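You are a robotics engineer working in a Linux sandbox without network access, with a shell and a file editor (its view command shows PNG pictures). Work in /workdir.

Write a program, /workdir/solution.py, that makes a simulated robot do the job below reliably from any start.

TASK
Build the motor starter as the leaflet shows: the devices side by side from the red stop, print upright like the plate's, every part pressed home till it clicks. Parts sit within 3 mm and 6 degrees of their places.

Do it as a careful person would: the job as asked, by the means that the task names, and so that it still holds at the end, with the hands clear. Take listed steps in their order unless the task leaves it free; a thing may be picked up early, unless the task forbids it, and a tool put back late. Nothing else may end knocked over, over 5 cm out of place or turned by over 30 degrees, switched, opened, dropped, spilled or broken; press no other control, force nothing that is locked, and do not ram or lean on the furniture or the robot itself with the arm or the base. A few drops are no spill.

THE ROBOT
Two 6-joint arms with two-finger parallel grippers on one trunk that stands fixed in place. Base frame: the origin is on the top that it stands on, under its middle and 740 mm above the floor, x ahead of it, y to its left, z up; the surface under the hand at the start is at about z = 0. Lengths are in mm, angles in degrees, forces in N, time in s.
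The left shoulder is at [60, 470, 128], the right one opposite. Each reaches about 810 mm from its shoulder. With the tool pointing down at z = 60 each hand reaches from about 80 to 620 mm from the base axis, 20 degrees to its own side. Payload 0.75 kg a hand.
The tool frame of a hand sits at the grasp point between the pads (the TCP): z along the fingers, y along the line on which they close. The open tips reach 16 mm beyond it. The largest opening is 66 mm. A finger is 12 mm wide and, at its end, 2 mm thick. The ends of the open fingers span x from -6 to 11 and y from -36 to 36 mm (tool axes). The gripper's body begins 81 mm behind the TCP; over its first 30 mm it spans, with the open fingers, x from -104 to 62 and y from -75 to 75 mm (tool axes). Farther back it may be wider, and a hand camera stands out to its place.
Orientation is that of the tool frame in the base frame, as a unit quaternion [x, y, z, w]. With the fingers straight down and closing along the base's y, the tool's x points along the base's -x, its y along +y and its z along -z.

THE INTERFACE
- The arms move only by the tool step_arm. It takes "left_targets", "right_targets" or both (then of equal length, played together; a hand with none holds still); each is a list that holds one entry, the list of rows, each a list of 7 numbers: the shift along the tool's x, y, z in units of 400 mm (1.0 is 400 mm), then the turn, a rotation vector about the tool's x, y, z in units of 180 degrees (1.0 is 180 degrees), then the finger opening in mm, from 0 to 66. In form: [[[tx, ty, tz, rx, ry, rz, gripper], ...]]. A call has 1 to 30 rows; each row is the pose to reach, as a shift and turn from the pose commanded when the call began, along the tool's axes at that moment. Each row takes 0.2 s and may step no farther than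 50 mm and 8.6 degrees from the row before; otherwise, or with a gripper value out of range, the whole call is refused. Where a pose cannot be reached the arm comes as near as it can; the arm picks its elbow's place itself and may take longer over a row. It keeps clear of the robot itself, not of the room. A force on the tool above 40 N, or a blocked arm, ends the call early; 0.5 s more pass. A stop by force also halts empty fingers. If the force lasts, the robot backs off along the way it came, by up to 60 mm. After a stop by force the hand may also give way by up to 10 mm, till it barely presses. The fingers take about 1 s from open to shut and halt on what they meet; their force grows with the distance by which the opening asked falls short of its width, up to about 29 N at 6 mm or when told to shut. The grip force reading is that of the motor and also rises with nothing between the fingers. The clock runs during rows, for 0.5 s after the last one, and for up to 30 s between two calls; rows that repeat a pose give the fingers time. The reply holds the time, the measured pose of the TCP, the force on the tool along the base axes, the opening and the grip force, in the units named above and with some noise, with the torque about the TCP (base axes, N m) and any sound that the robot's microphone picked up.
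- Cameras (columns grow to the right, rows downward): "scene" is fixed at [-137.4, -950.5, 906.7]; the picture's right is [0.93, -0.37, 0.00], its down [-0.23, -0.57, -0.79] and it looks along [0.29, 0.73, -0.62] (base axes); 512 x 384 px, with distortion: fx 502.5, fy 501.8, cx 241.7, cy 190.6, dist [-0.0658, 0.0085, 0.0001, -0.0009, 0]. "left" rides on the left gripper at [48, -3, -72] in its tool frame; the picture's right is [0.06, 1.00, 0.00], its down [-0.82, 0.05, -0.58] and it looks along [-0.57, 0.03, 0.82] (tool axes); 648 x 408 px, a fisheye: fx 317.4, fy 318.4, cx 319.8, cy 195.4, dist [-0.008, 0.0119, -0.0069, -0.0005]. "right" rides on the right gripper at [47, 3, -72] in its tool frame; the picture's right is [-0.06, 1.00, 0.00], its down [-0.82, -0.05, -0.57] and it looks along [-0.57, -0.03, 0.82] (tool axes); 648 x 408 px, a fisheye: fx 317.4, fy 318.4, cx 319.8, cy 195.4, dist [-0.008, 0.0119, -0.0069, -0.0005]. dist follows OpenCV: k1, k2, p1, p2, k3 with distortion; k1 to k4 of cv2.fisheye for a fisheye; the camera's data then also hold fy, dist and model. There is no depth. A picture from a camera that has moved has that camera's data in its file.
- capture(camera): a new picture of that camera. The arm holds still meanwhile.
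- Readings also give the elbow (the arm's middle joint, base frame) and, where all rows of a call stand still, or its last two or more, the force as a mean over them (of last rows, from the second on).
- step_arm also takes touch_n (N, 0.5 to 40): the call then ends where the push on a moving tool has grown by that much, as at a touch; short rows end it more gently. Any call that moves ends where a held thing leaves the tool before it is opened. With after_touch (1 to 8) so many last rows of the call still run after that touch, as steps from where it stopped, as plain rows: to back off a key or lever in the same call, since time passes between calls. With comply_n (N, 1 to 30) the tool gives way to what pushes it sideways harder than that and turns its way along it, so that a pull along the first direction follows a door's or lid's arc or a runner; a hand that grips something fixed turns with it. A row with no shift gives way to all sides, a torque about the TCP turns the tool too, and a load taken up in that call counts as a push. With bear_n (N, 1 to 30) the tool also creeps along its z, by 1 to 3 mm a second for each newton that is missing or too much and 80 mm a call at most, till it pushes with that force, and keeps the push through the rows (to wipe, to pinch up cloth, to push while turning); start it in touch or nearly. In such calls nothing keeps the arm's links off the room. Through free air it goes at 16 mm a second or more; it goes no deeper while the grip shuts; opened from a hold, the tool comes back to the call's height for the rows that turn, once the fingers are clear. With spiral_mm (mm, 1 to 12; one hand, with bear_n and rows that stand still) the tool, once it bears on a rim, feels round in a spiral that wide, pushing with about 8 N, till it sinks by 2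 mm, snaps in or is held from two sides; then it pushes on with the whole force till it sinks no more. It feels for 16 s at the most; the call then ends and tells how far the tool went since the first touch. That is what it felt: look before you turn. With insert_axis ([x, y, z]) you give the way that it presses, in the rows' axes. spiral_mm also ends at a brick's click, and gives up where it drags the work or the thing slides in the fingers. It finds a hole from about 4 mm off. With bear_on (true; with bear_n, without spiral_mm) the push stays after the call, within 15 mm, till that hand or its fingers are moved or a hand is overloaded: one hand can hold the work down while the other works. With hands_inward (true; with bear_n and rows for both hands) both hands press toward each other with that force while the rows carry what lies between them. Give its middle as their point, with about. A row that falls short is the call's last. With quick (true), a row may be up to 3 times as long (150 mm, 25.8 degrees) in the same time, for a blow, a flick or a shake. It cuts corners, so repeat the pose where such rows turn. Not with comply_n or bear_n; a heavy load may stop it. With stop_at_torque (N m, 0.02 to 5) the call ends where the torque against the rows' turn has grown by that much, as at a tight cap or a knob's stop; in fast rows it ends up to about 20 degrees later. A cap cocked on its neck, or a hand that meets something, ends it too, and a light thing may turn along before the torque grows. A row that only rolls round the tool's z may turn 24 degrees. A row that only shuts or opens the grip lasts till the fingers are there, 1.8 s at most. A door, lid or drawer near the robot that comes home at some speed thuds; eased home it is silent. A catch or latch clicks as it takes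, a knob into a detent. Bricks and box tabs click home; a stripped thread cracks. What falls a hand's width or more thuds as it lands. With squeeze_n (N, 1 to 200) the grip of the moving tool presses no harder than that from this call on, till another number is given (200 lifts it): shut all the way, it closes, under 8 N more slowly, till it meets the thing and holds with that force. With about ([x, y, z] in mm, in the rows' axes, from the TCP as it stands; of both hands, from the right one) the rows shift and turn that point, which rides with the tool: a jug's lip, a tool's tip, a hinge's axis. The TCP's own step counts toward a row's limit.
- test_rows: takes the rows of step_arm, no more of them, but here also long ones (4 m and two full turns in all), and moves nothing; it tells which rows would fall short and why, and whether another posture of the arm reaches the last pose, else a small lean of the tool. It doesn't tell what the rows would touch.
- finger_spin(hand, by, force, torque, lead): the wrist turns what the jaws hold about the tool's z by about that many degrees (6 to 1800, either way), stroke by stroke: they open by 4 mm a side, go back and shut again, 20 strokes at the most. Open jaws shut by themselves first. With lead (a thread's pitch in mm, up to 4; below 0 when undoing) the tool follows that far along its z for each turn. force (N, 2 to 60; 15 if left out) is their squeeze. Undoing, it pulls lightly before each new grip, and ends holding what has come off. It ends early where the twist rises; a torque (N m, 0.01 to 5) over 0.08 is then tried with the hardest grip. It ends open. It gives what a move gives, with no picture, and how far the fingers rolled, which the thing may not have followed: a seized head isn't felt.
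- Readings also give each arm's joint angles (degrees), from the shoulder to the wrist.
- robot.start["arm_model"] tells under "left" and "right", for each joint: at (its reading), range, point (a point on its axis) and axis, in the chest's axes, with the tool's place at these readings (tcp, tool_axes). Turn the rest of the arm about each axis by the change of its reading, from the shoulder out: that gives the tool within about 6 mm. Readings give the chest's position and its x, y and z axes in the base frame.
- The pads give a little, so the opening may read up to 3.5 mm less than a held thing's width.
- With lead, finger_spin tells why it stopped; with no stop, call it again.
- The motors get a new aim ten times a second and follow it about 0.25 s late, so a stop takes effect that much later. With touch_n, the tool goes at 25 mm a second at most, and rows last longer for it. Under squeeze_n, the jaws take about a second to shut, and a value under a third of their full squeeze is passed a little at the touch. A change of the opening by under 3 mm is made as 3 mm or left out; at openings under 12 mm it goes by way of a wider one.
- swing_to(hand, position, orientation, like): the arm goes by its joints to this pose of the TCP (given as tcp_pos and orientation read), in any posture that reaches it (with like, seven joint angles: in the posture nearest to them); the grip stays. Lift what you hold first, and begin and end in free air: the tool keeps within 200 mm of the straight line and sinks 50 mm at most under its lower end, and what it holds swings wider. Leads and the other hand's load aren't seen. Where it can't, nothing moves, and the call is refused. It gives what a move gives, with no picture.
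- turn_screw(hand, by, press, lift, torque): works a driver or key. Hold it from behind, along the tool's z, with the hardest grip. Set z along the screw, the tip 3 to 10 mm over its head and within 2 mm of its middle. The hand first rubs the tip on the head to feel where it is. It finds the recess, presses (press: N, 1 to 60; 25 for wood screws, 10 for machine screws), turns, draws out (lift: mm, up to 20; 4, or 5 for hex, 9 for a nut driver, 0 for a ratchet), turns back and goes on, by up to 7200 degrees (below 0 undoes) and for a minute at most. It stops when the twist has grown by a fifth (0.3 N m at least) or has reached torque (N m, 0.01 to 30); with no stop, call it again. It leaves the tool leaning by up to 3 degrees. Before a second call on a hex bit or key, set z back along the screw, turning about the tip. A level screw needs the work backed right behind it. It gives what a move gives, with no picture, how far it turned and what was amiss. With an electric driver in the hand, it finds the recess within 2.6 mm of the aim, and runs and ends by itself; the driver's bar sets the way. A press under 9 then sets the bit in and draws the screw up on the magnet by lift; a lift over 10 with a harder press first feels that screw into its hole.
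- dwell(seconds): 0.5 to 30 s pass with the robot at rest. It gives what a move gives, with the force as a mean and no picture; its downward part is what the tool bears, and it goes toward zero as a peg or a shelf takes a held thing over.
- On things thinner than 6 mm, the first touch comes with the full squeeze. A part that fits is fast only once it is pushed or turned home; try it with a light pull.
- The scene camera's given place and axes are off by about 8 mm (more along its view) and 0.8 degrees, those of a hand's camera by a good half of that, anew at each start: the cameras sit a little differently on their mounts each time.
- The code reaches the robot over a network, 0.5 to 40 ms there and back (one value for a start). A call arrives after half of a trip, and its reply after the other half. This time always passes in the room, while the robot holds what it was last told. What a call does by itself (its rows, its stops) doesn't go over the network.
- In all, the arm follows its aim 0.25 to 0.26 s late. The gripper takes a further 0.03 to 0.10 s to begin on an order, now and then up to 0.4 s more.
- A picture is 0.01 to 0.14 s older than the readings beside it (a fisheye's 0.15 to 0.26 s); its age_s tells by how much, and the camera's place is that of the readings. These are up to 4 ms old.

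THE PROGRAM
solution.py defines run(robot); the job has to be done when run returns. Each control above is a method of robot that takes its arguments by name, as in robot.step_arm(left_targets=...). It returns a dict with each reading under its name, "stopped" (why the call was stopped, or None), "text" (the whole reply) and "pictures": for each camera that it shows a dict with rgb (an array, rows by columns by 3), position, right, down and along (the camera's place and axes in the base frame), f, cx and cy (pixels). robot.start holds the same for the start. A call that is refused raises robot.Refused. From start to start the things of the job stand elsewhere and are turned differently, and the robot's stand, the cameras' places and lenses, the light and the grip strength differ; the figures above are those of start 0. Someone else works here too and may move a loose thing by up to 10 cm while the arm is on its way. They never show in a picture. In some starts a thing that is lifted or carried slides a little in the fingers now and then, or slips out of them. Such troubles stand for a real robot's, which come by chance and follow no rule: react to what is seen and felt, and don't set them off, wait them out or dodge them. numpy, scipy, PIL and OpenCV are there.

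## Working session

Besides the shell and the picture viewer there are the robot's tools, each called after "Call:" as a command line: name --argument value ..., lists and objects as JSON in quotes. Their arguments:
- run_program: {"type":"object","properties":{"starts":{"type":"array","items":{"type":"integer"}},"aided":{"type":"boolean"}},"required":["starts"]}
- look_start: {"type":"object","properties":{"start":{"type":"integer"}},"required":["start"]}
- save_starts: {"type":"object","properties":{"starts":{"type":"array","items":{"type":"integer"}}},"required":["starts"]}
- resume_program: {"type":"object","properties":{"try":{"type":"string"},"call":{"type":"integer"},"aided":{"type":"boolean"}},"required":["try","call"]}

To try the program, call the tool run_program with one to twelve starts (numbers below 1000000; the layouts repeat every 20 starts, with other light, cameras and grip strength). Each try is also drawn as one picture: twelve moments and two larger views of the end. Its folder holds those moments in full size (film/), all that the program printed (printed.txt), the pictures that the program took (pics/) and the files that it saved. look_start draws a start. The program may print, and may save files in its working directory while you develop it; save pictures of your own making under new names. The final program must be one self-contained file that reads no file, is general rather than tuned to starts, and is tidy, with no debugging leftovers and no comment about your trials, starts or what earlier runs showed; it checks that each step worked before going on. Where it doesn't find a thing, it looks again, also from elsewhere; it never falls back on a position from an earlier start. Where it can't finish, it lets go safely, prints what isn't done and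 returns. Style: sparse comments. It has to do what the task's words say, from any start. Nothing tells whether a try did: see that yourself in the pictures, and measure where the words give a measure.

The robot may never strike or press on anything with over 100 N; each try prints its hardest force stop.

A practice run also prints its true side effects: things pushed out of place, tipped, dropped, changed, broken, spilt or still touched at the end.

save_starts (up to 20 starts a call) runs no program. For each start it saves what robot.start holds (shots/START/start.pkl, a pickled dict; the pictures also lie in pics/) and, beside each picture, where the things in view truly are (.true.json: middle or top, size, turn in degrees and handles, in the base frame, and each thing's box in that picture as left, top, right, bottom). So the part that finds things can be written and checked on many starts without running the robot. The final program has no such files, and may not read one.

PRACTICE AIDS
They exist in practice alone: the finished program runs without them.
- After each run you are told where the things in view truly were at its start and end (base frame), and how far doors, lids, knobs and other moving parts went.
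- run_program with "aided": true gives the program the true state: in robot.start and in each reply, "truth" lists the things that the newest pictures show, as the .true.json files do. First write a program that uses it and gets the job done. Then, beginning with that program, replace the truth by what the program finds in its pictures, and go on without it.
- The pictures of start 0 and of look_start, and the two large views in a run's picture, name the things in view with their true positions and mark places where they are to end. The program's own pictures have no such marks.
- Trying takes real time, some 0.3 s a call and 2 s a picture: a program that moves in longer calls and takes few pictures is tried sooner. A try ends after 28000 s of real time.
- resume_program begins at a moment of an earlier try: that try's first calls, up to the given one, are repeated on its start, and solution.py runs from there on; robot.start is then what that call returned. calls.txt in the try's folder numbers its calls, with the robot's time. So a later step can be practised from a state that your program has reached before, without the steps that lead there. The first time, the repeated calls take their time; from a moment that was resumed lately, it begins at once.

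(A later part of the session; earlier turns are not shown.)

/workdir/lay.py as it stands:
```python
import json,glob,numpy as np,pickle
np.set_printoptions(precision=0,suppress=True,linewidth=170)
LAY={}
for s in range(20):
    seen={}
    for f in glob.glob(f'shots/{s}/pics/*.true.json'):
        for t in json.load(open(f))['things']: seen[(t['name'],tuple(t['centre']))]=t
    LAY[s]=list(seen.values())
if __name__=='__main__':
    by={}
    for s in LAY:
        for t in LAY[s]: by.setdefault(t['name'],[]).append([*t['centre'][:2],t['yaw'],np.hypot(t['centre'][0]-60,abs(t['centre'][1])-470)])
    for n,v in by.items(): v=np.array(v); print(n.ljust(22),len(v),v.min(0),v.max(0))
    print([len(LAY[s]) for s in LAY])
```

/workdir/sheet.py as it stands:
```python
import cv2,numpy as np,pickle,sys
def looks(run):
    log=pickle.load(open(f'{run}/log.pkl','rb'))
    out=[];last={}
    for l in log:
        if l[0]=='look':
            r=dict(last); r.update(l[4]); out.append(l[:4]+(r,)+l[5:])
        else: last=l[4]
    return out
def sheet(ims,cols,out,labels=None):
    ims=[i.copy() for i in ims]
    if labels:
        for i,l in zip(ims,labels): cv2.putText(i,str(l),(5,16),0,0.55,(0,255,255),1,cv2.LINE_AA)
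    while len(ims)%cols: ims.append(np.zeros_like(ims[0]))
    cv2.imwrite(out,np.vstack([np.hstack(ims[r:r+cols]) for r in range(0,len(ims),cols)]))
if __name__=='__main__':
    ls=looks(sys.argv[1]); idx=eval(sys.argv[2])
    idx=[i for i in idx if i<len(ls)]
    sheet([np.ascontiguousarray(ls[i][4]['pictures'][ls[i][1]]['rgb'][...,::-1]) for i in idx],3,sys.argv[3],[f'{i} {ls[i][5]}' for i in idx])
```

```bash
cd /workdir && ls && wc -l src/*.py && cat src/a_geom.py src/b_shape.py
```

```text
am.py
ba.py
ba2.py
base.py
dev.py
dv.py
e1.py
e2.py
e3.py
e4.py
e5.py
fing.py
fr.py
fr2.py
fr3.py
fr4.py
fr5.py
lay.py
m1.py
mk.sh
mock.py
models0.py
o2.py
ortho.py
pics
runs
sheet.py
shots
solution.py
src
start0
t1.py
tmp
tri.py
   72 src/a_geom.py
   71 src/b_shape.py
   57 src/c_parts.py
  143 src/d_view.py
  110 src/e_arm.py
   93 src/f_calib.py
  546 total
"""Builds the motor starter: finds the parts with the hand cameras, sets them on the rail and clicks them home."""
import cv2
import numpy as np
from scipy.optimize import least_squares
from scipy.spatial.transform import Rotation

norm = np.linalg.norm


# ---------------------------------------------------------------- geometry

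def rot(vector):
    return Rotation.from_rotvec(np.asarray(vector, float), degrees=True).as_matrix()


def rotvec(matrix):
    return Rotation.from_matrix(matrix).as_rotvec(degrees=True)


def pose(position=(0, 0, 0), matrix=None):
    T = np.eye(4)
    T[:3, 3] = position
    if matrix is not None:
        T[:3, :3] = matrix
    return T


def flat(x, y, z, yaw):
    return pose((x, y, z), rot((0, 0, yaw)))


def inv(T):
    return np.linalg.inv(T)


def apply(T, points):
    return np.asarray(points, float) @ T[:3, :3].T + T[:3, 3]


def motion(six):
    return pose(six[:3], rot(six[3:]))


def as_six(T):
    return np.r_[T[:3, 3], rotvec(T[:3, :3])]


def yaw_of(T):
    return float(np.degrees(np.arctan2(T[1, 0], T[0, 0])))


def shifted(T, shift):
    return pose(shift) @ T


def wrap(angle):
    return (angle + 180) % 360 - 180


def apart(A, B):
    """The shift and turn from pose B to pose A, along the base axes."""
    return np.r_[A[:3, 3] - B[:3, 3], rotvec(A[:3, :3] @ B[:3, :3].T)]


def between(A, B, share):
    step = share * apart(B, A)
    return pose(A[:3, 3] + step[:3], rot(step[3:]) @ A[:3, :3])


def tool_pose(position, yaw=0.0, tilt=0.0):
    """Fingers down; at yaw 0 the camera is on the robot's side, and a tilt brings it over the fingers."""
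    return pose(position, rot((0, 0, yaw)) @ rot((0, 180 + tilt, 0)))


# ---------------------------------------------------------------- shapes

def box(width, length, z0, z1, colour, x=0.0, y=0.0):
    return (x - width / 2, y - length / 2, z0), (x + width / 2, y + length / 2, z1), colour


class Shape:
    """A union of boxes with flat prints and round heads on it; holds pieces of its edges and spots on its skin."""

    def __init__(self, boxes, prints=(), rings=(), step=4.0):
        self.lo, self.hi, colours = (np.array(v, float) for v in zip(*boxes, *prints))
        self.solids = len(boxes)
        self.bounds = np.array([self.lo.min(0), self.hi.max(0)])
        pieces = [self.edge_pieces(i, axis, step) for i in range(len(self.lo)) for axis in range(3)]
        for x, y, z, radius in rings:
            angle = np.linspace(0, 2 * np.pi, 7)
            circle = np.c_[x + radius * 1.1 * np.cos(angle), y + radius * 1.1 * np.sin(angle), np.full(7, z)]
            pieces.append(np.stack([circle[:-1], circle[1:]], 1))
        pieces = np.concatenate(pieces)
        _, first = np.unique(np.round(pieces.mean(1) * 2), axis=0, return_index=True)
        self.edges = pieces[np.sort(first)]
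        faces = [self.face_spots(i, axis, side, step) for i in range(self.solids) for axis in range(3) for side in (0, 1)]
        spots, normals = (np.concatenate(v) for v in zip(*faces))
        keep = self.inside(spots + normals) < 0
        for x, y, z, radius in rings:
            keep &= norm(spots - (x, y, z), axis=1) > radius + 1
        self.spots, self.normals = spots[keep], normals[keep]
        self.colours = colours[self.inside(self.spots, 0.01)]

    def inside(self, points, margin=0.0):
        """Index of the last box that holds each point, or -1. Prints count where there is a margin."""
        n = len(self.lo) if margin else self.solids
        within = ((points[:, None] > self.lo[:n] - margin) & (points[:, None] < self.hi[:n] + margin)).all(2)
        return np.where(within.any(1), n - 1 - within[:, ::-1].argmax(1), -1)

    def face_spots(self, i, axis, side, step):
        lo, hi = self.lo[i], self.hi[i]
        ticks = [np.linspace(a, b, 2 * round((b - a) / step - 0.1) + 1)[1::2] for a, b in zip(lo, hi)]
        ticks[axis] = [(lo, hi)[side][axis]]
        spots = np.stack(np.meshgrid(*ticks), -1).reshape(-1, 3)
        return spots, np.tile(np.eye(3)[axis] * (2 * side - 1), (len(spots), 1))

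    def edge_pieces(self, i, axis, step):
        lo, hi = self.lo[i], self.hi[i]
        length = hi[axis] - lo[axis]
        if length < 2:
            return np.zeros((0, 2, 3))
        ticks = np.linspace(lo[axis] + 0.5, hi[axis] - 0.5, max(1, round(length / step)) + 1)
        u, v = (axis + 1) % 3, (axis + 2) % 3
        pieces = []
        for a in {lo[u], hi[u]}:
            for b in {lo[v], hi[v]}:
                line = np.zeros((len(ticks), 3))
                line[:, axis], line[:, u], line[:, v] = ticks, a, b
                pieces.append(np.stack([line[:-1], line[1:]], 1))
        pieces = np.concatenate(pieces)
        if i >= self.solids:
            return pieces
        around = np.array([self.inside(pieces.mean(1) + 0.3 * (a * np.eye(3)[u] + b * np.eye(3)[v])) >= 0
                           for a in (-1, 1) for b in (-1, 1)])
        return pieces[around.sum(0) % 2 == 1]

    def hits(self, origin, points):
        """For rays from origin to points: the share of the way at which each first meets the shape."""
        direction = points - origin
        direction = np.where(np.abs(direction) < 1e-9, 1e-9, direction)[:, None]
        a, b = (self.lo[:self.solids] - origin) / direction, (self.hi[:self.solids] - origin) / direction
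        enter, leave = np.minimum(a, b).max(2), np.maximum(a, b).min(2)
        return np.where((enter < leave) & (leave > 0), enter, np.inf).min(1)
```

```bash
cd /workdir && cat src/c_parts.py src/d_view.py
```

```text
# ---------------------------------------------------------------- the kit
# Each thing's own axes: x along the rail away from the red stop, y up its print, z up from its foot.

GREY, PALE, WHITE, BLACK = (120, 124, 132), (195, 195, 190), (225, 225, 220), (42, 42, 44)
BLUE, GREEN, YELLOW, BEIGE = (30, 70, 165), (45, 135, 65), (205, 170, 40), (180, 160, 115)
ORANGE, RED, STEEL, BOARD_BLUE = (210, 100, 35), (185, 42, 36), (160, 162, 165), (48, 88, 145)


def device(width, length, shoulder, colour, nose=None):
    boxes = [box(width, length, 6, shoulder, colour)]
    boxes += [box(width, (length - 39.4) / 2, 0, 6, colour, y=side * (length + 39.4) / 4) for side in (-1, 1)]
    return boxes + ([box(width, nose[0], shoulder, nose[1], colour)] if nose else [])


def pocket(width, length, floor, colour):
    return [wall for side in (-1, 1) for wall in (box(2, length, floor, floor + 4.5, colour, x=side * (width / 2 + 1)),
                                                  box(width, 2, floor, floor + 4.5, colour, y=side * (length / 2 + 1)))]


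def heads(columns, y, z, radius):
    return [(x, side * y, z, radius) for x in columns for side in (-1, 1)]


def terminal(colour, band=False):
    prints = [box(11.8, 10, 12, 46, YELLOW)] if band else []
    return Shape(device(11.8, 49.6, 30, colour, (37.7, 46)), prints, heads([0], 11.1, 46.1, 3.8))


SHAPES = {
    "circuit breaker": Shape(device(52, 80, 41.5, PALE, (44.8, 64)) + [box(48, 7.8, 64, 71.5, BLACK, y=-8)],
                             [box(52, 12.5, 64, 64, WHITE, y=16.1)], heads([-17.6, 0, 17.6], 31.8, 42.4, 2.7)),
    "fuse holder": Shape(device(17.7, 80, 41.7, GREY, (45, 64)) + pocket(13.4, 31.6, 64, GREY),
                         rings=heads([0], 31.8, 42.4, 2.7)),
    "contactor": Shape(device(44.7, 79.8, 42, BLACK, (45, 64)) + pocket(32, 38.4, 63.5, BLACK),
                       rings=heads([-15.3, 0, 15.3], 31.7, 42.6, 2.8)),
    "timer": Shape(device(17.7, 79.8, 41.5, BLUE, (44.8, 63.8)),
                   [box(15.3, 11.3, 63.8, 63.8, WHITE, y=15.3)], heads([0], 31.7, 42.2, 2.7) + [(0, -6, 67, 6.6)]),
    "relay socket": Shape(device(27.6, 57.7, 31.8, BLACK) + pocket(23, 30.2, 31.8, BLACK),
                          rings=heads([-8.1, 0, 8.1], 23.9, 32.4, 2.5)),
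    "grey terminal": terminal(GREY),
    "blue terminal": terminal(BLUE),
    "earth terminal": terminal(GREEN, band=True),
    "end stop": Shape(device(13.9, 45.9, 32, BEIGE) + pocket(9.4, 29.4, 32, BEIGE)),
    "fuse carrier": Shape([box(11.7, 29.5, 0, 21.3, GREEN)]),
    "auxiliary block": Shape([box(29.8, 35.9, 0, 23, GREY)], [box(7.8, 7.8, 23, 23, RED)],
                             heads([-6.9, 6.9], 11.8, 23.6, 2.2)),
    "relay": Shape([box(20.8, 27.9, 0, 33.4, ORANGE)], [box(7.5, 9.5, 33.4, 33.4, BLACK)]),
    "marker": Shape([box(7.6, 27.7, 0, 21.8, YELLOW)], [box(5.4, 23, 21.8, 21.8, WHITE)]),
}
BOARD = Shape([box(240, 280, 0, 8, BOARD_BLUE)], [box(121, 12, 8, 8, WHITE, y=-130.6)], step=8)
PLATE = Shape([box(300, 136, 0, 12, STEEL), box(11.5, 45.6, 12, 47.6, RED, x=-126.3)]
              + [box(276, 4.9, 18.5, 19.5, STEEL, y=side * 15.05) for side in (-1, 1)],
              [box(290.5, 14.2, 12, 12, WHITE, y=-54.2)]
              + [box(1.6, 12, 12, 12, WHITE, x, -54.2) for x in (-119, -66.8, -48.4, -3, 15.2, 121)],
              [(x, 0, 13.3, 3.2) for x in (-100, 0, 100)] + [(-126.3, 0, 48.5, 2.6)], step=6)


# ---------------------------------------------------------------- pictures

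FINGER_EDGES = (((8.0, 0.0, 16.2), (-1.7, 0.0, 16.2), 0.15, 0.85, 1),
                ((8.0, 2.3, 16.2), (19.27, 26.66, -40.0), 0.05, 0.85, -1),
                ((-1.7, -0.05, 16.2), (-23.74, 6.05, -45.0), 0.03, 0.95, 1))
FINGER_OUTLINE = ((-38, 10, -84), (-1.7, 0, 16.2), (8, 0, 16.2), (8, 2.3, 16.2), (19.3, 26.7, -40),
                  (25, 30, -47), (26, 90, -47))


class Body:
    def __init__(self, shape, T=None, name=""):
        self.shape, self.T, self.name = shape, T, name


class View:
    """A hand camera's picture. tool is where the tool is believed to be, mount the camera's place on it."""

    def __init__(self, picture, tool, mount, gap):
        self.rgb, self.lens = picture["rgb"], picture
        self.tool, self.mount, self.gap = tool, mount, gap
        self.tones = cv2.GaussianBlur(16 * np.sqrt(self.rgb.astype(np.float32) + 10), (0, 0), 0.7)
        self.clear = self.clear_mask()

    @property
    def camera(self):
        return self.tool @ self.mount

    def lens_map(self, points):
        radius = np.hypot(points[..., 0], points[..., 1]) + 1e-9
        angle = np.minimum(np.arctan2(radius, points[..., 2]), 1.5)
        scale = angle * np.polyval([*self.lens["dist"][3::-1], 1], angle ** 2) / radius
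        return np.stack([self.lens["f"] * scale * points[..., 0] + self.lens["cx"],
                         self.lens["fy"] * scale * points[..., 1] + self.lens["cy"]], -1)

    def project(self, points):
        return self.lens_map(apply(inv(self.camera), points))

    def rays(self, pixels):
        plane = (pixels - (self.lens["cx"], self.lens["cy"])) / (self.lens["f"], self.lens["fy"])
        radius = norm(plane, axis=-1, keepdims=True) + 1e-9
        angle = radius / np.polyval([*self.lens["dist"][3::-1], 1], radius ** 2)
        return np.concatenate([plane / radius * np.sin(angle), np.cos(angle)], -1) @ self.camera[:3, :3].T

    def on_level(self, pixels, height):
        eye, rays = self.camera[:3, 3], self.rays(pixels)
        return eye + rays * (height - eye[2]) / np.minimum(rays[..., 2:], -0.1)

    def clear_mask(self):
        """Pixels that show neither the fingers nor the lens's dark border."""
        height, width = self.rgb.shape[:2]
        mask = np.zeros((height, width), np.uint8)
        cv2.circle(mask, (round(self.lens["cx"]), round(self.lens["cy"])), round(self.lens["f"] * 1.04), 1, -1)
        corners = np.array(FINGER_OUTLINE, float) + (0, self.gap / 2, 0)
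        outline = np.concatenate([np.linspace(a, b, 12) for a, b in zip(corners, corners[1:])])
        for side in (-1, 1):
            polygon = self.lens_map(apply(inv(self.mount), outline * (1, side, 1)))
            polygon = np.vstack([polygon, [width / 2 + side * width, 2 * height]])
            cv2.fillPoly(mask, [np.round(polygon).astype(np.int32)], 0)
        return cv2.erode(mask, np.ones((7, 7), np.uint8), borderValue=0).astype(np.float32)

    def sample(self, image, pixels):
        grid = np.asarray(pixels, np.float32).reshape(-1, 2)
        spare = -len(grid) % 512
        grid = np.pad(grid, ((0, spare), (0, 0))).reshape(-1, 512, 2)
        values = cv2.remap(image, grid, None, cv2.INTER_LINEAR).reshape(-1, *image.shape[2:])
        return values[:len(values) - spare].reshape(*np.shape(pixels)[:-1], *image.shape[2:])

    def unhidden(self, points, bodies):
        eye = self.camera[:3, 3]
        seen = self.sample(self.clear, self.project(points)) > 0.99
        for body in bodies:
            back = inv(body.T)
            far = norm(points[seen] - eye, axis=1)
            seen[seen] = body.shape.hits(apply(back, eye), apply(back, points[seen])) * far > far - 0.5
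        return seen

    def edge_peaks(self, ends, reach):
        """Looks across each projected edge piece; gives its normal, and the offsets and weights of the steps there."""
        along = ends[:, 1] - ends[:, 0]
        normal = along[:, ::-1] * (-1, 1) / norm(along, axis=1)[:, None]
        offsets = np.arange(-reach - 2, reach + 3)
        spots = ends[:, None, 0] + np.linspace(0.1, 0.9, 5)[:, None] * along[:, None]
        grid = spots[:, :, None] + offsets[:, None] * normal[:, None, None]
        profile = self.sample(self.tones, grid).mean(1)
        slope = (profile[:, 2:] - profile[:, :-2]) / 2
        grey = slope.mean(2)
        strength = np.sqrt(grey ** 2 + ((slope - grey[..., None]) ** 2).sum(2))
        left, middle, right = strength[:, :-2], strength[:, 1:-1], strength[:, 2:]
        peak = (middle > left) & (middle >= right) & (self.sample(self.clear, grid[:, 2, 2:-2]) > 0.5)
        place = offsets[2:-2] + np.clip((left - right) / np.minimum(2 * (left - 2 * middle + right), -1e-6), -1, 1)
        return normal, place, np.where(peak, middle ** 2 / (middle ** 2 + 9), 0)

    def visible_edges(self, bodies, others):
        edges = np.concatenate([apply(body.T, body.shape.edges) for body in bodies])
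        ends = self.project(edges)
        edges = edges[norm(ends[:, 1] - ends[:, 0], axis=1) > 1.5]
        return edges[self.unhidden(edges.mean(1), [*bodies, *others])] if len(edges) else edges


class Fit:
    """Moves bodies as one till their edges lie on the picture's. spread is how far they may go (mm, degrees)."""

    def __init__(self, view, bodies, others, pivot, spread, reaches=(10, 5, 3)):
        self.six, self.support, self.count = np.zeros(6), 0.0, 0
        self.pivot = pivot
        prior = np.diag(1 / np.maximum(spread, 1e-4) ** 2)
        self.information = prior
        for reach in reaches:
            moved = [Body(body.shape, self.move @ body.T) for body in bodies]
            edges = view.visible_edges(moved, others)
            self.count = len(edges)
            if self.count < 8:
                self.support = 0.0
                return
            ends = view.project(edges)
            normal, place, weight = view.edge_peaks(ends, reach)
            weight *= np.minimum(norm(ends[:, 1] - ends[:, 0], axis=1) / 6, 1)[:, None] ** 0.5
            points = apply(inv(self.move), edges.mean(1))
            base = view.project(edges.mean(1))

            def offset(six):
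                return ((view.project(apply(self.moved_by(six), points)) - base) * normal).sum(1)

            slopes = np.stack([offset(self.six + 0.01 * e) for e in np.eye(6)], 1) / 0.01
            for width in np.geomspace(reach / 2, max(reach / 4, 0.7), 6):
                miss = place - offset(self.six)[:, None]
                belief = weight * np.exp(-0.5 * (miss / width) ** 2)
                trust = belief.sum(1) / (belief.sum(1) + 0.25)
                pull = (belief * miss).sum(1) / (belief.sum(1) + 1e-9)
                scaled = slopes.T * trust / (1.5 * width) ** 2
                self.information = scaled @ slopes + prior
                self.six = self.six + np.linalg.solve(self.information, scaled @ pull - prior @ self.six)
            self.support = float((belief.max(1)).mean())

    def moved_by(self, six):
        return self.pivot @ motion(six) @ inv(self.pivot)

    @property
    def move(self):
        return self.moved_by(self.six)
```

```bash
cd /workdir && cat src/e_arm.py src/f_calib.py && cat dv.py t1.py
```

```text
# ---------------------------------------------------------------- arms

JOINTS = [0, 1, 3, 4, 5, 6]
FRICTION = np.array([0.25, 0.68, 0.48, 0.12, 0.18, 0.15])
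OPEN = 66.0


class Trouble(Exception):
    pass


class Chain:
    """An arm's joints, from the robot's own model."""

    def __init__(self, model, chest):
        self.at, self.range = np.array(model["at"])[JOINTS], np.array(model["range"])[JOINTS]
        self.points, axes = np.array(model["point"])[JOINTS] + chest, np.array(model["axis"])[JOINTS]
        self.axes = axes / norm(axes, axis=1)[:, None]
        self.tool = pose(np.add(model["tcp"], chest), rot(rotvec(np.transpose(model["tool_axes"]))))

    def forward(self, angles):
        """The tool's pose and its slopes against the joints."""
        T, axes, points = np.eye(4), [], []
        for axis, point, turn in zip(self.axes, self.points, rot(self.axes * (angles - self.at)[:, None])):
            axes.append(T[:3, :3] @ axis)
            points.append(apply(T, point))
            T = T @ pose(point - turn @ point, turn)
        T = T @ self.tool
        return T, np.vstack([np.radians(np.cross(axes, T[:3, 3] - np.array(points))).T, np.transpose(axes)])

    def solve(self, goal, angles):
        for _ in range(40):
            T, slopes = self.forward(angles)
            miss = apart(goal, T)
            if np.abs(miss).max() < 0.002:
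                inside = (angles > self.range[:, 0]) & (angles < self.range[:, 1])
                return angles if inside.all() else None
            step = np.linalg.solve(slopes.T @ slopes + 1e-5 * np.eye(6), slopes.T @ miss)
            angles = angles + step * min(1, 15 / np.abs(step).max())
        return None


class Arm:
    """Moves one tool to true poses: allows for the joints' offsets and for the friction that makes them trail."""

    def __init__(self, robot, side):
        self.robot, self.side = robot, side
        self.chain = Chain(robot.start["arm_model"][side], np.array(robot.start["chest position"]))
        self.errors = np.zeros(9)
        self.slack = np.zeros(6)
        self.opening = OPEN
        self.read(robot.start)

    def read(self, reply):
        self.reply = reply
        self.gap = reply[self.side + "_finger_gap"]
        self.force = np.array(reply.get(self.side + "_mean force", reply[self.side + "_force"]))
        self.reading = pose(reply[self.side + "_tcp_pos"],
                            Rotation.from_quat(reply[self.side + "_orientation"]).as_matrix())
        rounded = np.array(reply[self.side + "_joint angles"])[JOINTS]
        T, slopes = self.chain.forward(rounded)
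        self.angles = rounded + np.linalg.solve(slopes.T @ slopes + 3 * np.eye(6), slopes.T @ apart(self.reading, T))

    def tool_at(self, angles, errors):
        return shifted(self.chain.forward(angles + errors[:6])[0], errors[6:])

    @property
    def tool(self):
        return self.tool_at(self.angles, self.errors)

    def angles_for(self, goal):
        angles = self.chain.solve(shifted(goal, -self.errors[6:]), self.angles + self.errors[:6])
        if angles is None:
            raise Trouble("out of reach")
        return angles - self.errors[:6]

    def rows(self, aims):
        back = inv(self.chain.forward(self.angles + self.slack)[0])
        return [[*map(float, as_six(back @ aim) / (400, 400, 400, 180, 180, 180)), self.opening] for aim in aims]

    def send(self, rows, **options):
        self.read(self.robot.step_arm(**{self.side + "_targets": [rows]}, **options))
        return self.reply

    def move(self, goal, step=30.0, wind=(), **options):
        """Goes straight to goal, step mm a row. The joints in wind first back off, so that they arrive sliding."""
        way = apart(goal, self.tool)
        count = max(norm(way[:3]) / step, norm(way[3:]) / 7)
        if count > 16:
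            self.move(between(self.tool, goal, 0.5), step, **options)
            return self.reply if self.reply["stopped"] else self.move(goal, step, **options)
        before, target = self.angles, self.angles_for(goal)
        heading = target - self.angles_for(between(self.tool, goal, max(0.0, 1 - 0.3 / max(count, 0.3))))
        lead = FRICTION * np.clip(heading / 0.03, -1, 1)
        aims, start = [], before + self.slack
        if len(wind):
            lead[wind] = FRICTION[wind] * np.where(heading[wind] < 0, -1, 1)
            start = start.copy()
            start[wind] = before[wind] - 2.2 * lead[wind]
            aims = [self.chain.forward(start)[0]] * 2
        first, last = self.chain.forward(start)[0], self.chain.forward(target + lead)[0]
        shares = np.linspace(0, 1, int(1.15 * count) + 2)[1:]
        aims += [between(first, last, share) for share in shares] + [last] * 2 + [self.chain.forward(target)[0]]
        self.send(self.rows(aims), **options)
        slid = (np.abs(self.angles - before) > 0.6) | bool(self.reply["stopped"])
        slid[list(wind)] = True
        self.slack = np.where(slid, 0, np.clip(target - self.angles, -FRICTION, FRICTION))
        return self.reply


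# ---------------------------------------------------------------- calibration

def grid(*ranges):
    return np.stack(np.meshgrid(*ranges), -1).reshape(-1, len(ranges))


def mount_from_fingers(views):
    """Where the camera sits on the hand, from the outline of the open fingers against the brightest background."""
    view = views[0]
    bright = np.minimum(np.max([v.rgb.max(2) for v in views], 0), 110).astype(np.float32)
    points, across = [], []
    for start, end, first, last, outward in FINGER_EDGES:
        for side in (-1, 1):
            shares = np.linspace(first, last, 6 if start[2] == end[2] else 14)[:, None]
            line = (np.add(start, shares * np.subtract(end, start)) + (0, view.gap / 2, 0)) * (1, side, 1)
            along = np.gradient(view.lens_map(apply(inv(view.mount), line)), axis=0)
            points.append(line)
            across.append(along[:, ::-1] * (-1, 1) / norm(along, axis=1)[:, None] * side * outward)
    points, across = np.concatenate(points), np.concatenate(across)
    best = np.zeros(3)
    for reach, count, blur in ((13, 19, 3.0), (2, 9, 1.5), (0.6, 9, 1.0)):
        shifts = best + grid(*[np.linspace(-reach, reach, count)] * 3)
        pixels = view.lens_map(apply(inv(view.mount), points - shifts[:, None]))
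        image = cv2.GaussianBlur(bright, (0, 0), blur)
        step = view.sample(image, pixels + blur * across) - view.sample(image, pixels - blur * across)
        best = shifts[step.mean(1).argmax()]
    return shifted(view.mount, best)


def board_outline(view):
    """A rough pose of the biggest blue board in the picture, or None."""
    red, green, blue = cv2.GaussianBlur(view.rgb.astype(np.float32), (0, 0), 1).transpose(2, 0, 1)
    mask = (blue > 1.5 * red + 8) & (blue > 1.15 * green) & (view.clear > 0)
    outlines, _ = cv2.findContours(mask.astype(np.uint8), cv2.RETR_EXTERNAL, cv2.CHAIN_APPROX_NONE)
    outline = max(outlines, key=cv2.contourArea, default=None)
    if outline is None or cv2.contourArea(outline) < 12000:
        return None
    outline = outline[::4, 0].astype(float)
    middle, _, angle = cv2.minAreaRect(view.on_level(outline, 8)[:, :2].astype(np.float32))
    outline = outline[view.sample(cv2.erode(view.clear, np.ones((5, 5)), borderValue=0), outline) > 0.5]
    if len(outline) < 40:
        return None
    rays = view.rays(outline)

    def misses(six, start):
        back = inv(start @ motion(six))
        eye, ways = apply(back, view.camera[:3, 3]), rays @ back[:3, :3].T
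        out = (np.abs(eye + ways * (8 - eye[2]) / ways[:, 2:])[:, :2] - BOARD.bounds[1, :2]).max(1)
        return np.r_[out, six[2:5] / (4, 2, 2)]

    found = []
    for start in (flat(*middle, 0, angle), flat(*middle, 0, angle + 90)):
        six = np.zeros(6)
        for scale in (15, 5, 1.5):
            result = least_squares(misses, six, args=(start,), loss="cauchy", f_scale=scale, max_nfev=25)
            six = result.x
        found.append((result.cost, start @ motion(six)))
    return min(found, key=lambda entry: entry[0])[1]


def find_board(view):
    """The board's seeming pose and its Fit, or None."""
    rough = board_outline(view)
    if rough is None:
        return None
    fits = [Fit(view, [Body(BOARD, T)], [], T, (6, 6, 6, 1.5, 1.5, 1.5), (8, 4, 3))
            for T in (rough, rough @ flat(0, 0, 0, 180))]
    best = max(fits, key=lambda fit: fit.support)
    return best if best.support > 0.35 else None


def calibrate(arm, sightings):
    """Fits the joints' offsets to sightings (name, joint angles, tool pose, Fit) of things that lie flat and still."""
    names = sorted({sighting[0] for sighting in sightings})
    seen = {name: fit.move @ fit.pivot for name, _, _, fit in sightings}
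    weights = [np.linalg.cholesky(inv(inv(fit.information) + np.diag([0.7, 0.7, 0.7, 0.15, 0.15, 0.15]) ** 2)).T
               for *_, fit in sightings]

    def places(values):
        return {name: flat(x, y, 0, yaw) for name, (x, y, yaw) in zip(names, values[9:].reshape(-1, 3))}

    def misses(values):
        place = places(values)
        rows = [weight @ as_six(inv(fit.move @ fit.pivot) @ tool @ inv(arm.tool_at(angles, values[:9])) @ place[name])
                for (name, angles, tool, fit), weight in zip(sightings, weights)]
        return np.r_[np.concatenate(rows), values[:9] / (1, 1.5, 1.5, 4, 4, 5, 3, 3, 3)]

    start = np.concatenate([arm.errors] + [[*seen[name][:2, 3], yaw_of(seen[name])] for name in names])
    result = least_squares(misses, start, loss="soft_l1", f_scale=2)
    arm.errors = result.x[:9]
    return places(result.x), result.fun
import sys,pickle,glob,time,types,json
for f in sorted(glob.glob('/workdir/src/[a-g]_*.py')): exec(open(f).read())
from sheet import looks, sheet
from lay import LAY
np.set_printoptions(precision=2,suppress=True,linewidth=170)
TRUE={'rail contactor':'contactor','blue timer':'timer','orange relay':'relay','yellow marker':'marker'}
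def start_of(s): return pickle.load(open(f'/workdir/shots/{s}/start.pkl','rb'))
def arm_of(st,side): return Arm(types.SimpleNamespace(start=st),side)
def given_mount(A,pic):
    return inv(A.reading)@pose(pic['position'],rot(rotvec(np.c_[pic['right'],pic['down'],pic['along']])))
def draw(view,bodies,k=1,others=(),col=(0,0,255),im=None):
    if im is None:
        im=cv2.resize(np.ascontiguousarray(view.rgb[...,::-1]),None,fx=k,fy=k,interpolation=cv2.INTER_CUBIC)
        cs,_=cv2.findContours(cv2.resize(view.clear.astype(np.uint8),None,fx=k,fy=k,interpolation=0),cv2.RETR_LIST,cv2.CHAIN_APPROX_NONE)
        cv2.drawContours(im,cs,-1,(0,160,0),1)
    if not bodies: return im
    for a,b in view.project(view.visible_edges(bodies,others)):
        m=(a+b)/2; a=m+(a-m)*.6; b=m+(b-m)*.6
        cv2.line(im,tuple(np.round(((a+.5)*k-.5)*16).astype(int)),tuple(np.round(((b+.5)*k-.5)*16).astype(int)),col,1,cv2.LINE_AA,4)
    return im
from dv import *
FX=pickle.load(open('tmp/fing.pkl','rb'))[1]
OUT={}; ims=[]
for s in (0,1,3,5,8,18):
    ls=looks(f'runs/006_start{s}'); st=start_of(s)
    for side in('left','right'):
        A=arm_of(st,side); M0=given_mount(A,st['pictures'][side]); D=[l for l in ls if l[1]==side]; t0=time.time()
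        def view(l,M): A.read(l[4]); return View(l[4]['pictures'][side],A.tool,M,A.gap)
        M=mount_from_fingers([view(l,M0) for l in D[:3]]); t1=time.time()
        print(s,side,M[:3,3]-[47.5,-2.6 if side=='left' else 2.6,-71.9],FX[(s,side)][:3],round(t1-t0,1))
        S=[]
        for l in D[:5]:
            v=view(l,M); f=find_board(v)
            if f is None: print('  none',l[5]); ims.append(draw(v,[])); continue
            S.append(('board',A.angles,v.tool,f)); T=f.move@f.pivot
            if f.support<.55: ims.append(draw(v,[Body(BOARD,T)]))
        pl,r=calibrate(A,S); print('   ',np.array([x[3].support for x in S]),A.errors,pl['board'][:2,3],round(yaw_of(pl['board']),1),'res',np.abs(r[:-9].reshape(-1,6)).max(1),round(time.time()-t1,1))
        OUT[s,side]=M,A.errors,pl
pickle.dump(OUT,open('tmp/cal.pkl','wb'))
if ims: sheet(ims[:9],3,'tmp/a.png')
```

```bash
cd /workdir && cat e4.py sheet.py lay.py mock.py mk.sh; python3 t1.py
```

```text
import pickle, time
LOG=[]
def look(A,tag):
    rep=A.robot.capture(camera=A.side); r=dict(A.reply); r.update(rep)
    LOG.append(('look',A.side,None,None,r,tag))
def run(robot):
    np.set_printoptions(precision=2,suppress=True,linewidth=170)
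    L=Arm(robot,'left'); R=Arm(robot,'right'); t0=time.time()
    def aimed(spot,yaw,tilt,dist,lean=20):
        T=tool_pose((0,0,0),yaw,tilt)
        d=np.array([-np.sin(np.radians(lean)),0,np.cos(np.radians(lean))])
        return shifted(T,np.array(spot)-apply(T,d*dist+[48,0,-72]))
    for A,s in ((R,-1),(L,1)):
        A.move(tool_pose((300,s*300,230),0,20))
    for A,s in ((L,1),(R,-1)):
        for yaw,tilt,dist in ((0,24,320),(0,5,300),(90,20,320),(90,0,240),(-60,20,280)):
            A.move(aimed((295,s*305,0),yaw,tilt,dist)); print(A.side,A.tool[:3,3],[k for k in A.reply if 'reach' in k])
            look(A,f'b{yaw}_{tilt}')
        for yaw,tilt,dist in ((0,0,290),(90,0,230),(-s*50,-5,290)):
            A.move(aimed((270,s*30-10,0),yaw,tilt,dist)); print(A.side,A.tool[:3,3],[k for k in A.reply if 'reach' in k])
            look(A,f'p{yaw}_{tilt}')
        A.move(tool_pose((300,s*300,230),0,20))
    rng=np.random.default_rng(1)
    for A,y in ((L,0),(R,-110)):
        A.move(tool_pose((270,y,140),90,0))
        for k in range(8):
            G=tool_pose((270+rng.uniform(-10,10),y+rng.uniform(-20,20),70),90,0)
            A.move(shifted(G,(0,0,40))); e0=apart(A.tool,shifted(G,(0,0,40)))
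            A.move(shifted(G,(0,0,15)),step=15); e1=apart(A.tool,shifted(G,(0,0,15)))
            A.move(G,step=8); e2=apart(A.tool,G)
            A.move(G,wind=[0,1,2,3,4,5]); e3=apart(A.tool,G)
            A.move(G); e4=apart(A.tool,G)
            A.read(robot.dwell(seconds=2)); e5=apart(A.tool,G)
            print(A.side,e0[:3],e1[:3],e2,'wind',e3,'again',e4[:3],e5[:3])
        A.move(tool_pose((270,y,140),90,0)); A.move(tool_pose((300,300 if A is L else -300,230),0,20))
    for A,spots in ((R,[(193,-414),(193,-400),(215,-405),(191,-350),(150,-400),(270,33),(270,60)]),(L,[(188,365),(270,-55),(270,-100)])):
        for x,y in spots:
            for yaw in (78,90,-90):
                G=tool_pose((x,y,58 if y<20 or y>100 else 105),yaw,0); 
                r=robot.test_rows(**{A.side+'_targets':[A.rows([shifted(G,(0,0,100)),G])]})
                print(A.side,x,y,yaw,r['text'][:250].replace('\n',' | '))
    print(time.time()-t0)
    pickle.dump(LOG,open('log.pkl','wb'))
import cv2,numpy as np,pickle,sys
def looks(run):
    log=pickle.load(open(f'{run}/log.pkl','rb'))
    out=[];last={}
    for l in log:
        if l[0]=='look':
            r=dict(last); r.update(l[4]); out.append(l[:4]+(r,)+l[5:])
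        else: last=l[4]
    return out
def sheet(ims,cols,out,labels=None):
    ims=[i.copy() for i in ims]
    if labels:
        for i,l in zip(ims,labels): cv2.putText(i,str(l),(5,16),0,0.55,(0,255,255),1,cv2.LINE_AA)
    while len(ims)%cols: ims.append(np.zeros_like(ims[0]))
    cv2.imwrite(out,np.vstack([np.hstack(ims[r:r+cols]) for r in range(0,len(ims),cols)]))
if __name__=='__main__':
    ls=looks(sys.argv[1]); idx=eval(sys.argv[2])
    idx=[i for i in idx if i<len(ls)]
    sheet([np.ascontiguousarray(ls[i][4]['pictures'][ls[i][1]]['rgb'][...,::-1]) for i in idx],3,sys.argv[3],[f'{i} {ls[i][5]}' for i in idx])
import json,glob,numpy as np,pickle
np.set_printoptions(precision=0,suppress=True,linewidth=170)
LAY={}
for s in range(20):
    seen={}
    for f in glob.glob(f'shots/{s}/pics/*.true.json'):
        for t in json.load(open(f))['things']: seen[(t['name'],tuple(t['centre']))]=t
    LAY[s]=list(seen.values())
if __name__=='__main__':
    by={}
    for s in LAY:
        for t in LAY[s]: by.setdefault(t['name'],[]).append([*t['centre'][:2],t['yaw'],np.hypot(t['centre'][0]-60,abs(t['centre'][1])-470)])
    for n,v in by.items(): v=np.array(v); print(n.ljust(22),len(v),v.min(0),v.max(0))
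    print([len(LAY[s]) for s in LAY])
import sys,pickle,os,numpy as np
G={}; exec(open('/workdir/solution.py').read(),G)
pose,motion,Rotation=G['pose'],G['motion'],G['Rotation']
class Mock:
    class Refused(Exception): pass
    def __init__(s,n):
        s.start=pickle.load(open(f'/workdir/shots/{n}/start.pkl','rb')); s.r={k:v for k,v in s.start.items() if k!='pictures'}; s.n=0
        s.ch={k:G['Chain'](s.start['arm_model'][k],np.array([0,0,128.])) for k in('left','right')}; s.q={k:s.ch[k].at for k in s.ch}
    def step_arm(s,**kw):
        s.n+=1
        for k in s.ch:
            if k+'_targets' not in kw: continue
            rows=np.array(kw[k+'_targets'][0]); assert len(rows)<=30,len(rows)
            T0=s.ch[k].forward(s.q[k])[0]; P=T0
            for r in rows:
                T=T0@motion(r[:6]*[400,400,400,180,180,180]); d=G['apart'](T,P); P=T
                assert np.linalg.norm(d[:3])<=50 and np.linalg.norm(d[3:])<=8.6,d
                q=s.ch[k].solve(T,s.q[k]); assert q is not None,T; s.q[k]=q
            s.r.update({k+'_tcp_pos':T[:3,3],k+'_orientation':Rotation.from_matrix(T[:3,:3]).as_quat(),k+'_joint angles':np.insert(q,2,0),k+'_finger_gap':r[6]})
        return dict(s.r,stopped=None,text='')
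    def dwell(s,**kw): return dict(s.r,stopped=None,text='')
    def test_rows(s,**kw): return dict(text='')
    def capture(s,camera): return dict(stopped=None,text='',pictures={camera:s.start['pictures'][camera]})
os.chdir('/workdir/tmp'); m=Mock(0); G['run'](m); print('calls',m.n)
#!/bin/bash
# usage: mk.sh extra files... ; concatenates src + extras into solution.py
cd /workdir; cat "$@" > solution.py; python3 -c "compile(open('solution.py').read(),'s','exec')"
0 left [-3.68  1.1   7.26] [-3.46  1.07  6.62] 0.1
  none b90_0
  none b-60_20
    [0.73 0.48 0.59] [ -0.   -10.49  51.24  24.16 -65.93 -65.21  -0.    -0.    -4.26] [297.75 137.5 ] -27.1 res [164.4   95.41 714.78] 0.7
0 right [-0.53  1.56 -2.17] [-0.2   1.46 -2.7 ] 0.1
  none b90_0
  none b-60_20
    [0.53 0.97 0.83] [ 0.   -7.84  4.29  1.47 -4.64 29.07  0.   -0.   -8.04] [ 299.28 -351.6 ] -122.8 res [ 13.38  17.06 254.29] 0.6
1 left [ 5.32  0.1  -8.24] [ 5.58  0.   -8.34] 0.1
    [0.39 0.39 0.85 0.54 0.67] [  -0.   -127.95  107.73   -0.55  -59.16  -44.43    0.     -0.     -1.13] [392.87 242.56] 18.8 res [449.32 242.32  80.18 107.08 223.16] 1.0
1 right [-4.53  3.89  1.12] [-4.28  3.82  0.88] 0.1
    [0.53 0.61 0.89 0.86 0.68] [ -0.    -5.98   9.13  -9.04 -17.24 -19.42   0.     0.   -12.15] [ 438.19 -349.66] 25.2 res [470.4  447.92  32.47 301.14 347.79] 0.6
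3 left [1.66 0.56 5.02] [1.53 0.52 4.25] 0.1
  none b-60_20
    [0.65 0.82 0.68 0.51] [  1.49   2.54  34.32 -55.7  -67.55  25.9  -13.38   3.08 -25.  ] [417.04 204.27] 26.3 res [ 96.51 142.59 816.5  111.39] 0.6
3 right [ 1.44  1.08 -7.84] [ 3.01  0.96 -0.64] 0.1
    [0.35 0.56 0.67 0.8  0.38] [  0.    28.54 -29.9  -15.78   5.29  98.35  -0.    -0.    13.06] [ 318.65 -421.89] -109.0 res [351.1   57.82 305.34  38.03 143.39] 0.9
5 left [-4.88 -1.07  1.96] [-4.82 -1.44  1.6 ] 0.1
  none b90_0
    [0.46 0.67 0.84 0.56] [  0.   -85.21  61.48  -8.94 -16.53  -9.67  -0.     0.     1.71] [265.63 317.15] 10.2 res [ 92.57 105.13  40.12 282.66] 0.7
5 right [-2.2   0.03  9.96] [-2.03 -0.01  9.1 ] 0.1
  none b90_0
    [0.95 0.96 0.96 0.78] [   0.     54.63  -53.58  -19.26   36.85   68.11    0.      0.   -111.08] [ 322.01 -395.53] -110.3 res [178.43 235.22 175.52  48.16] 0.7
8 left [-0.79 -1.47 -3.24] [-0.68 -1.32 -3.4 ] 0.1
  none b-60_20
    [0.53 0.51 0.76 0.43] [   0.    -50.18    6.1   -28.69   -9.59   13.06    0.      0.   -373.78] [443.61 441.2 ] 52.6 res [ 83.63 104.37 336.92 109.56] 0.9
8 right [ 3.48  1.73 -0.58] [ 3.37  1.72 -1.69] 0.1
  none b90_0
    [0.5  0.41 0.88 0.68] [ -0.   -43.5   65.41  28.84 -66.51 -51.71   0.    -0.    16.33] [ 382.15 -192.51] 175.8 res [544.36 571.11 409.31 114.28] 0.8
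18 left [-0.99 -3.01  5.75] [-0.83 -2.73  5.15] 0.1
    [0.48 0.81 0.93 0.9  0.41] [ -0.   -84.9   66.25  21.78  -8.51 -52.95  -0.     0.    -2.45] [ 37.61 165.83] 41.8 res [476.16 177.92  87.41  68.64 151.01] 1.1
18 right [0.88 2.29 5.69] [1.06 2.02 4.33] 0.1
  none b90_20
  none b90_0
    [0.47 0.48 0.41] [  0.   -43.95  34.63 -11.16 -24.87 -43.3    0.     0.   -67.73] [ 392.51 -321.37] 38.1 res [416.25 116.67 311.61] 0.6
```

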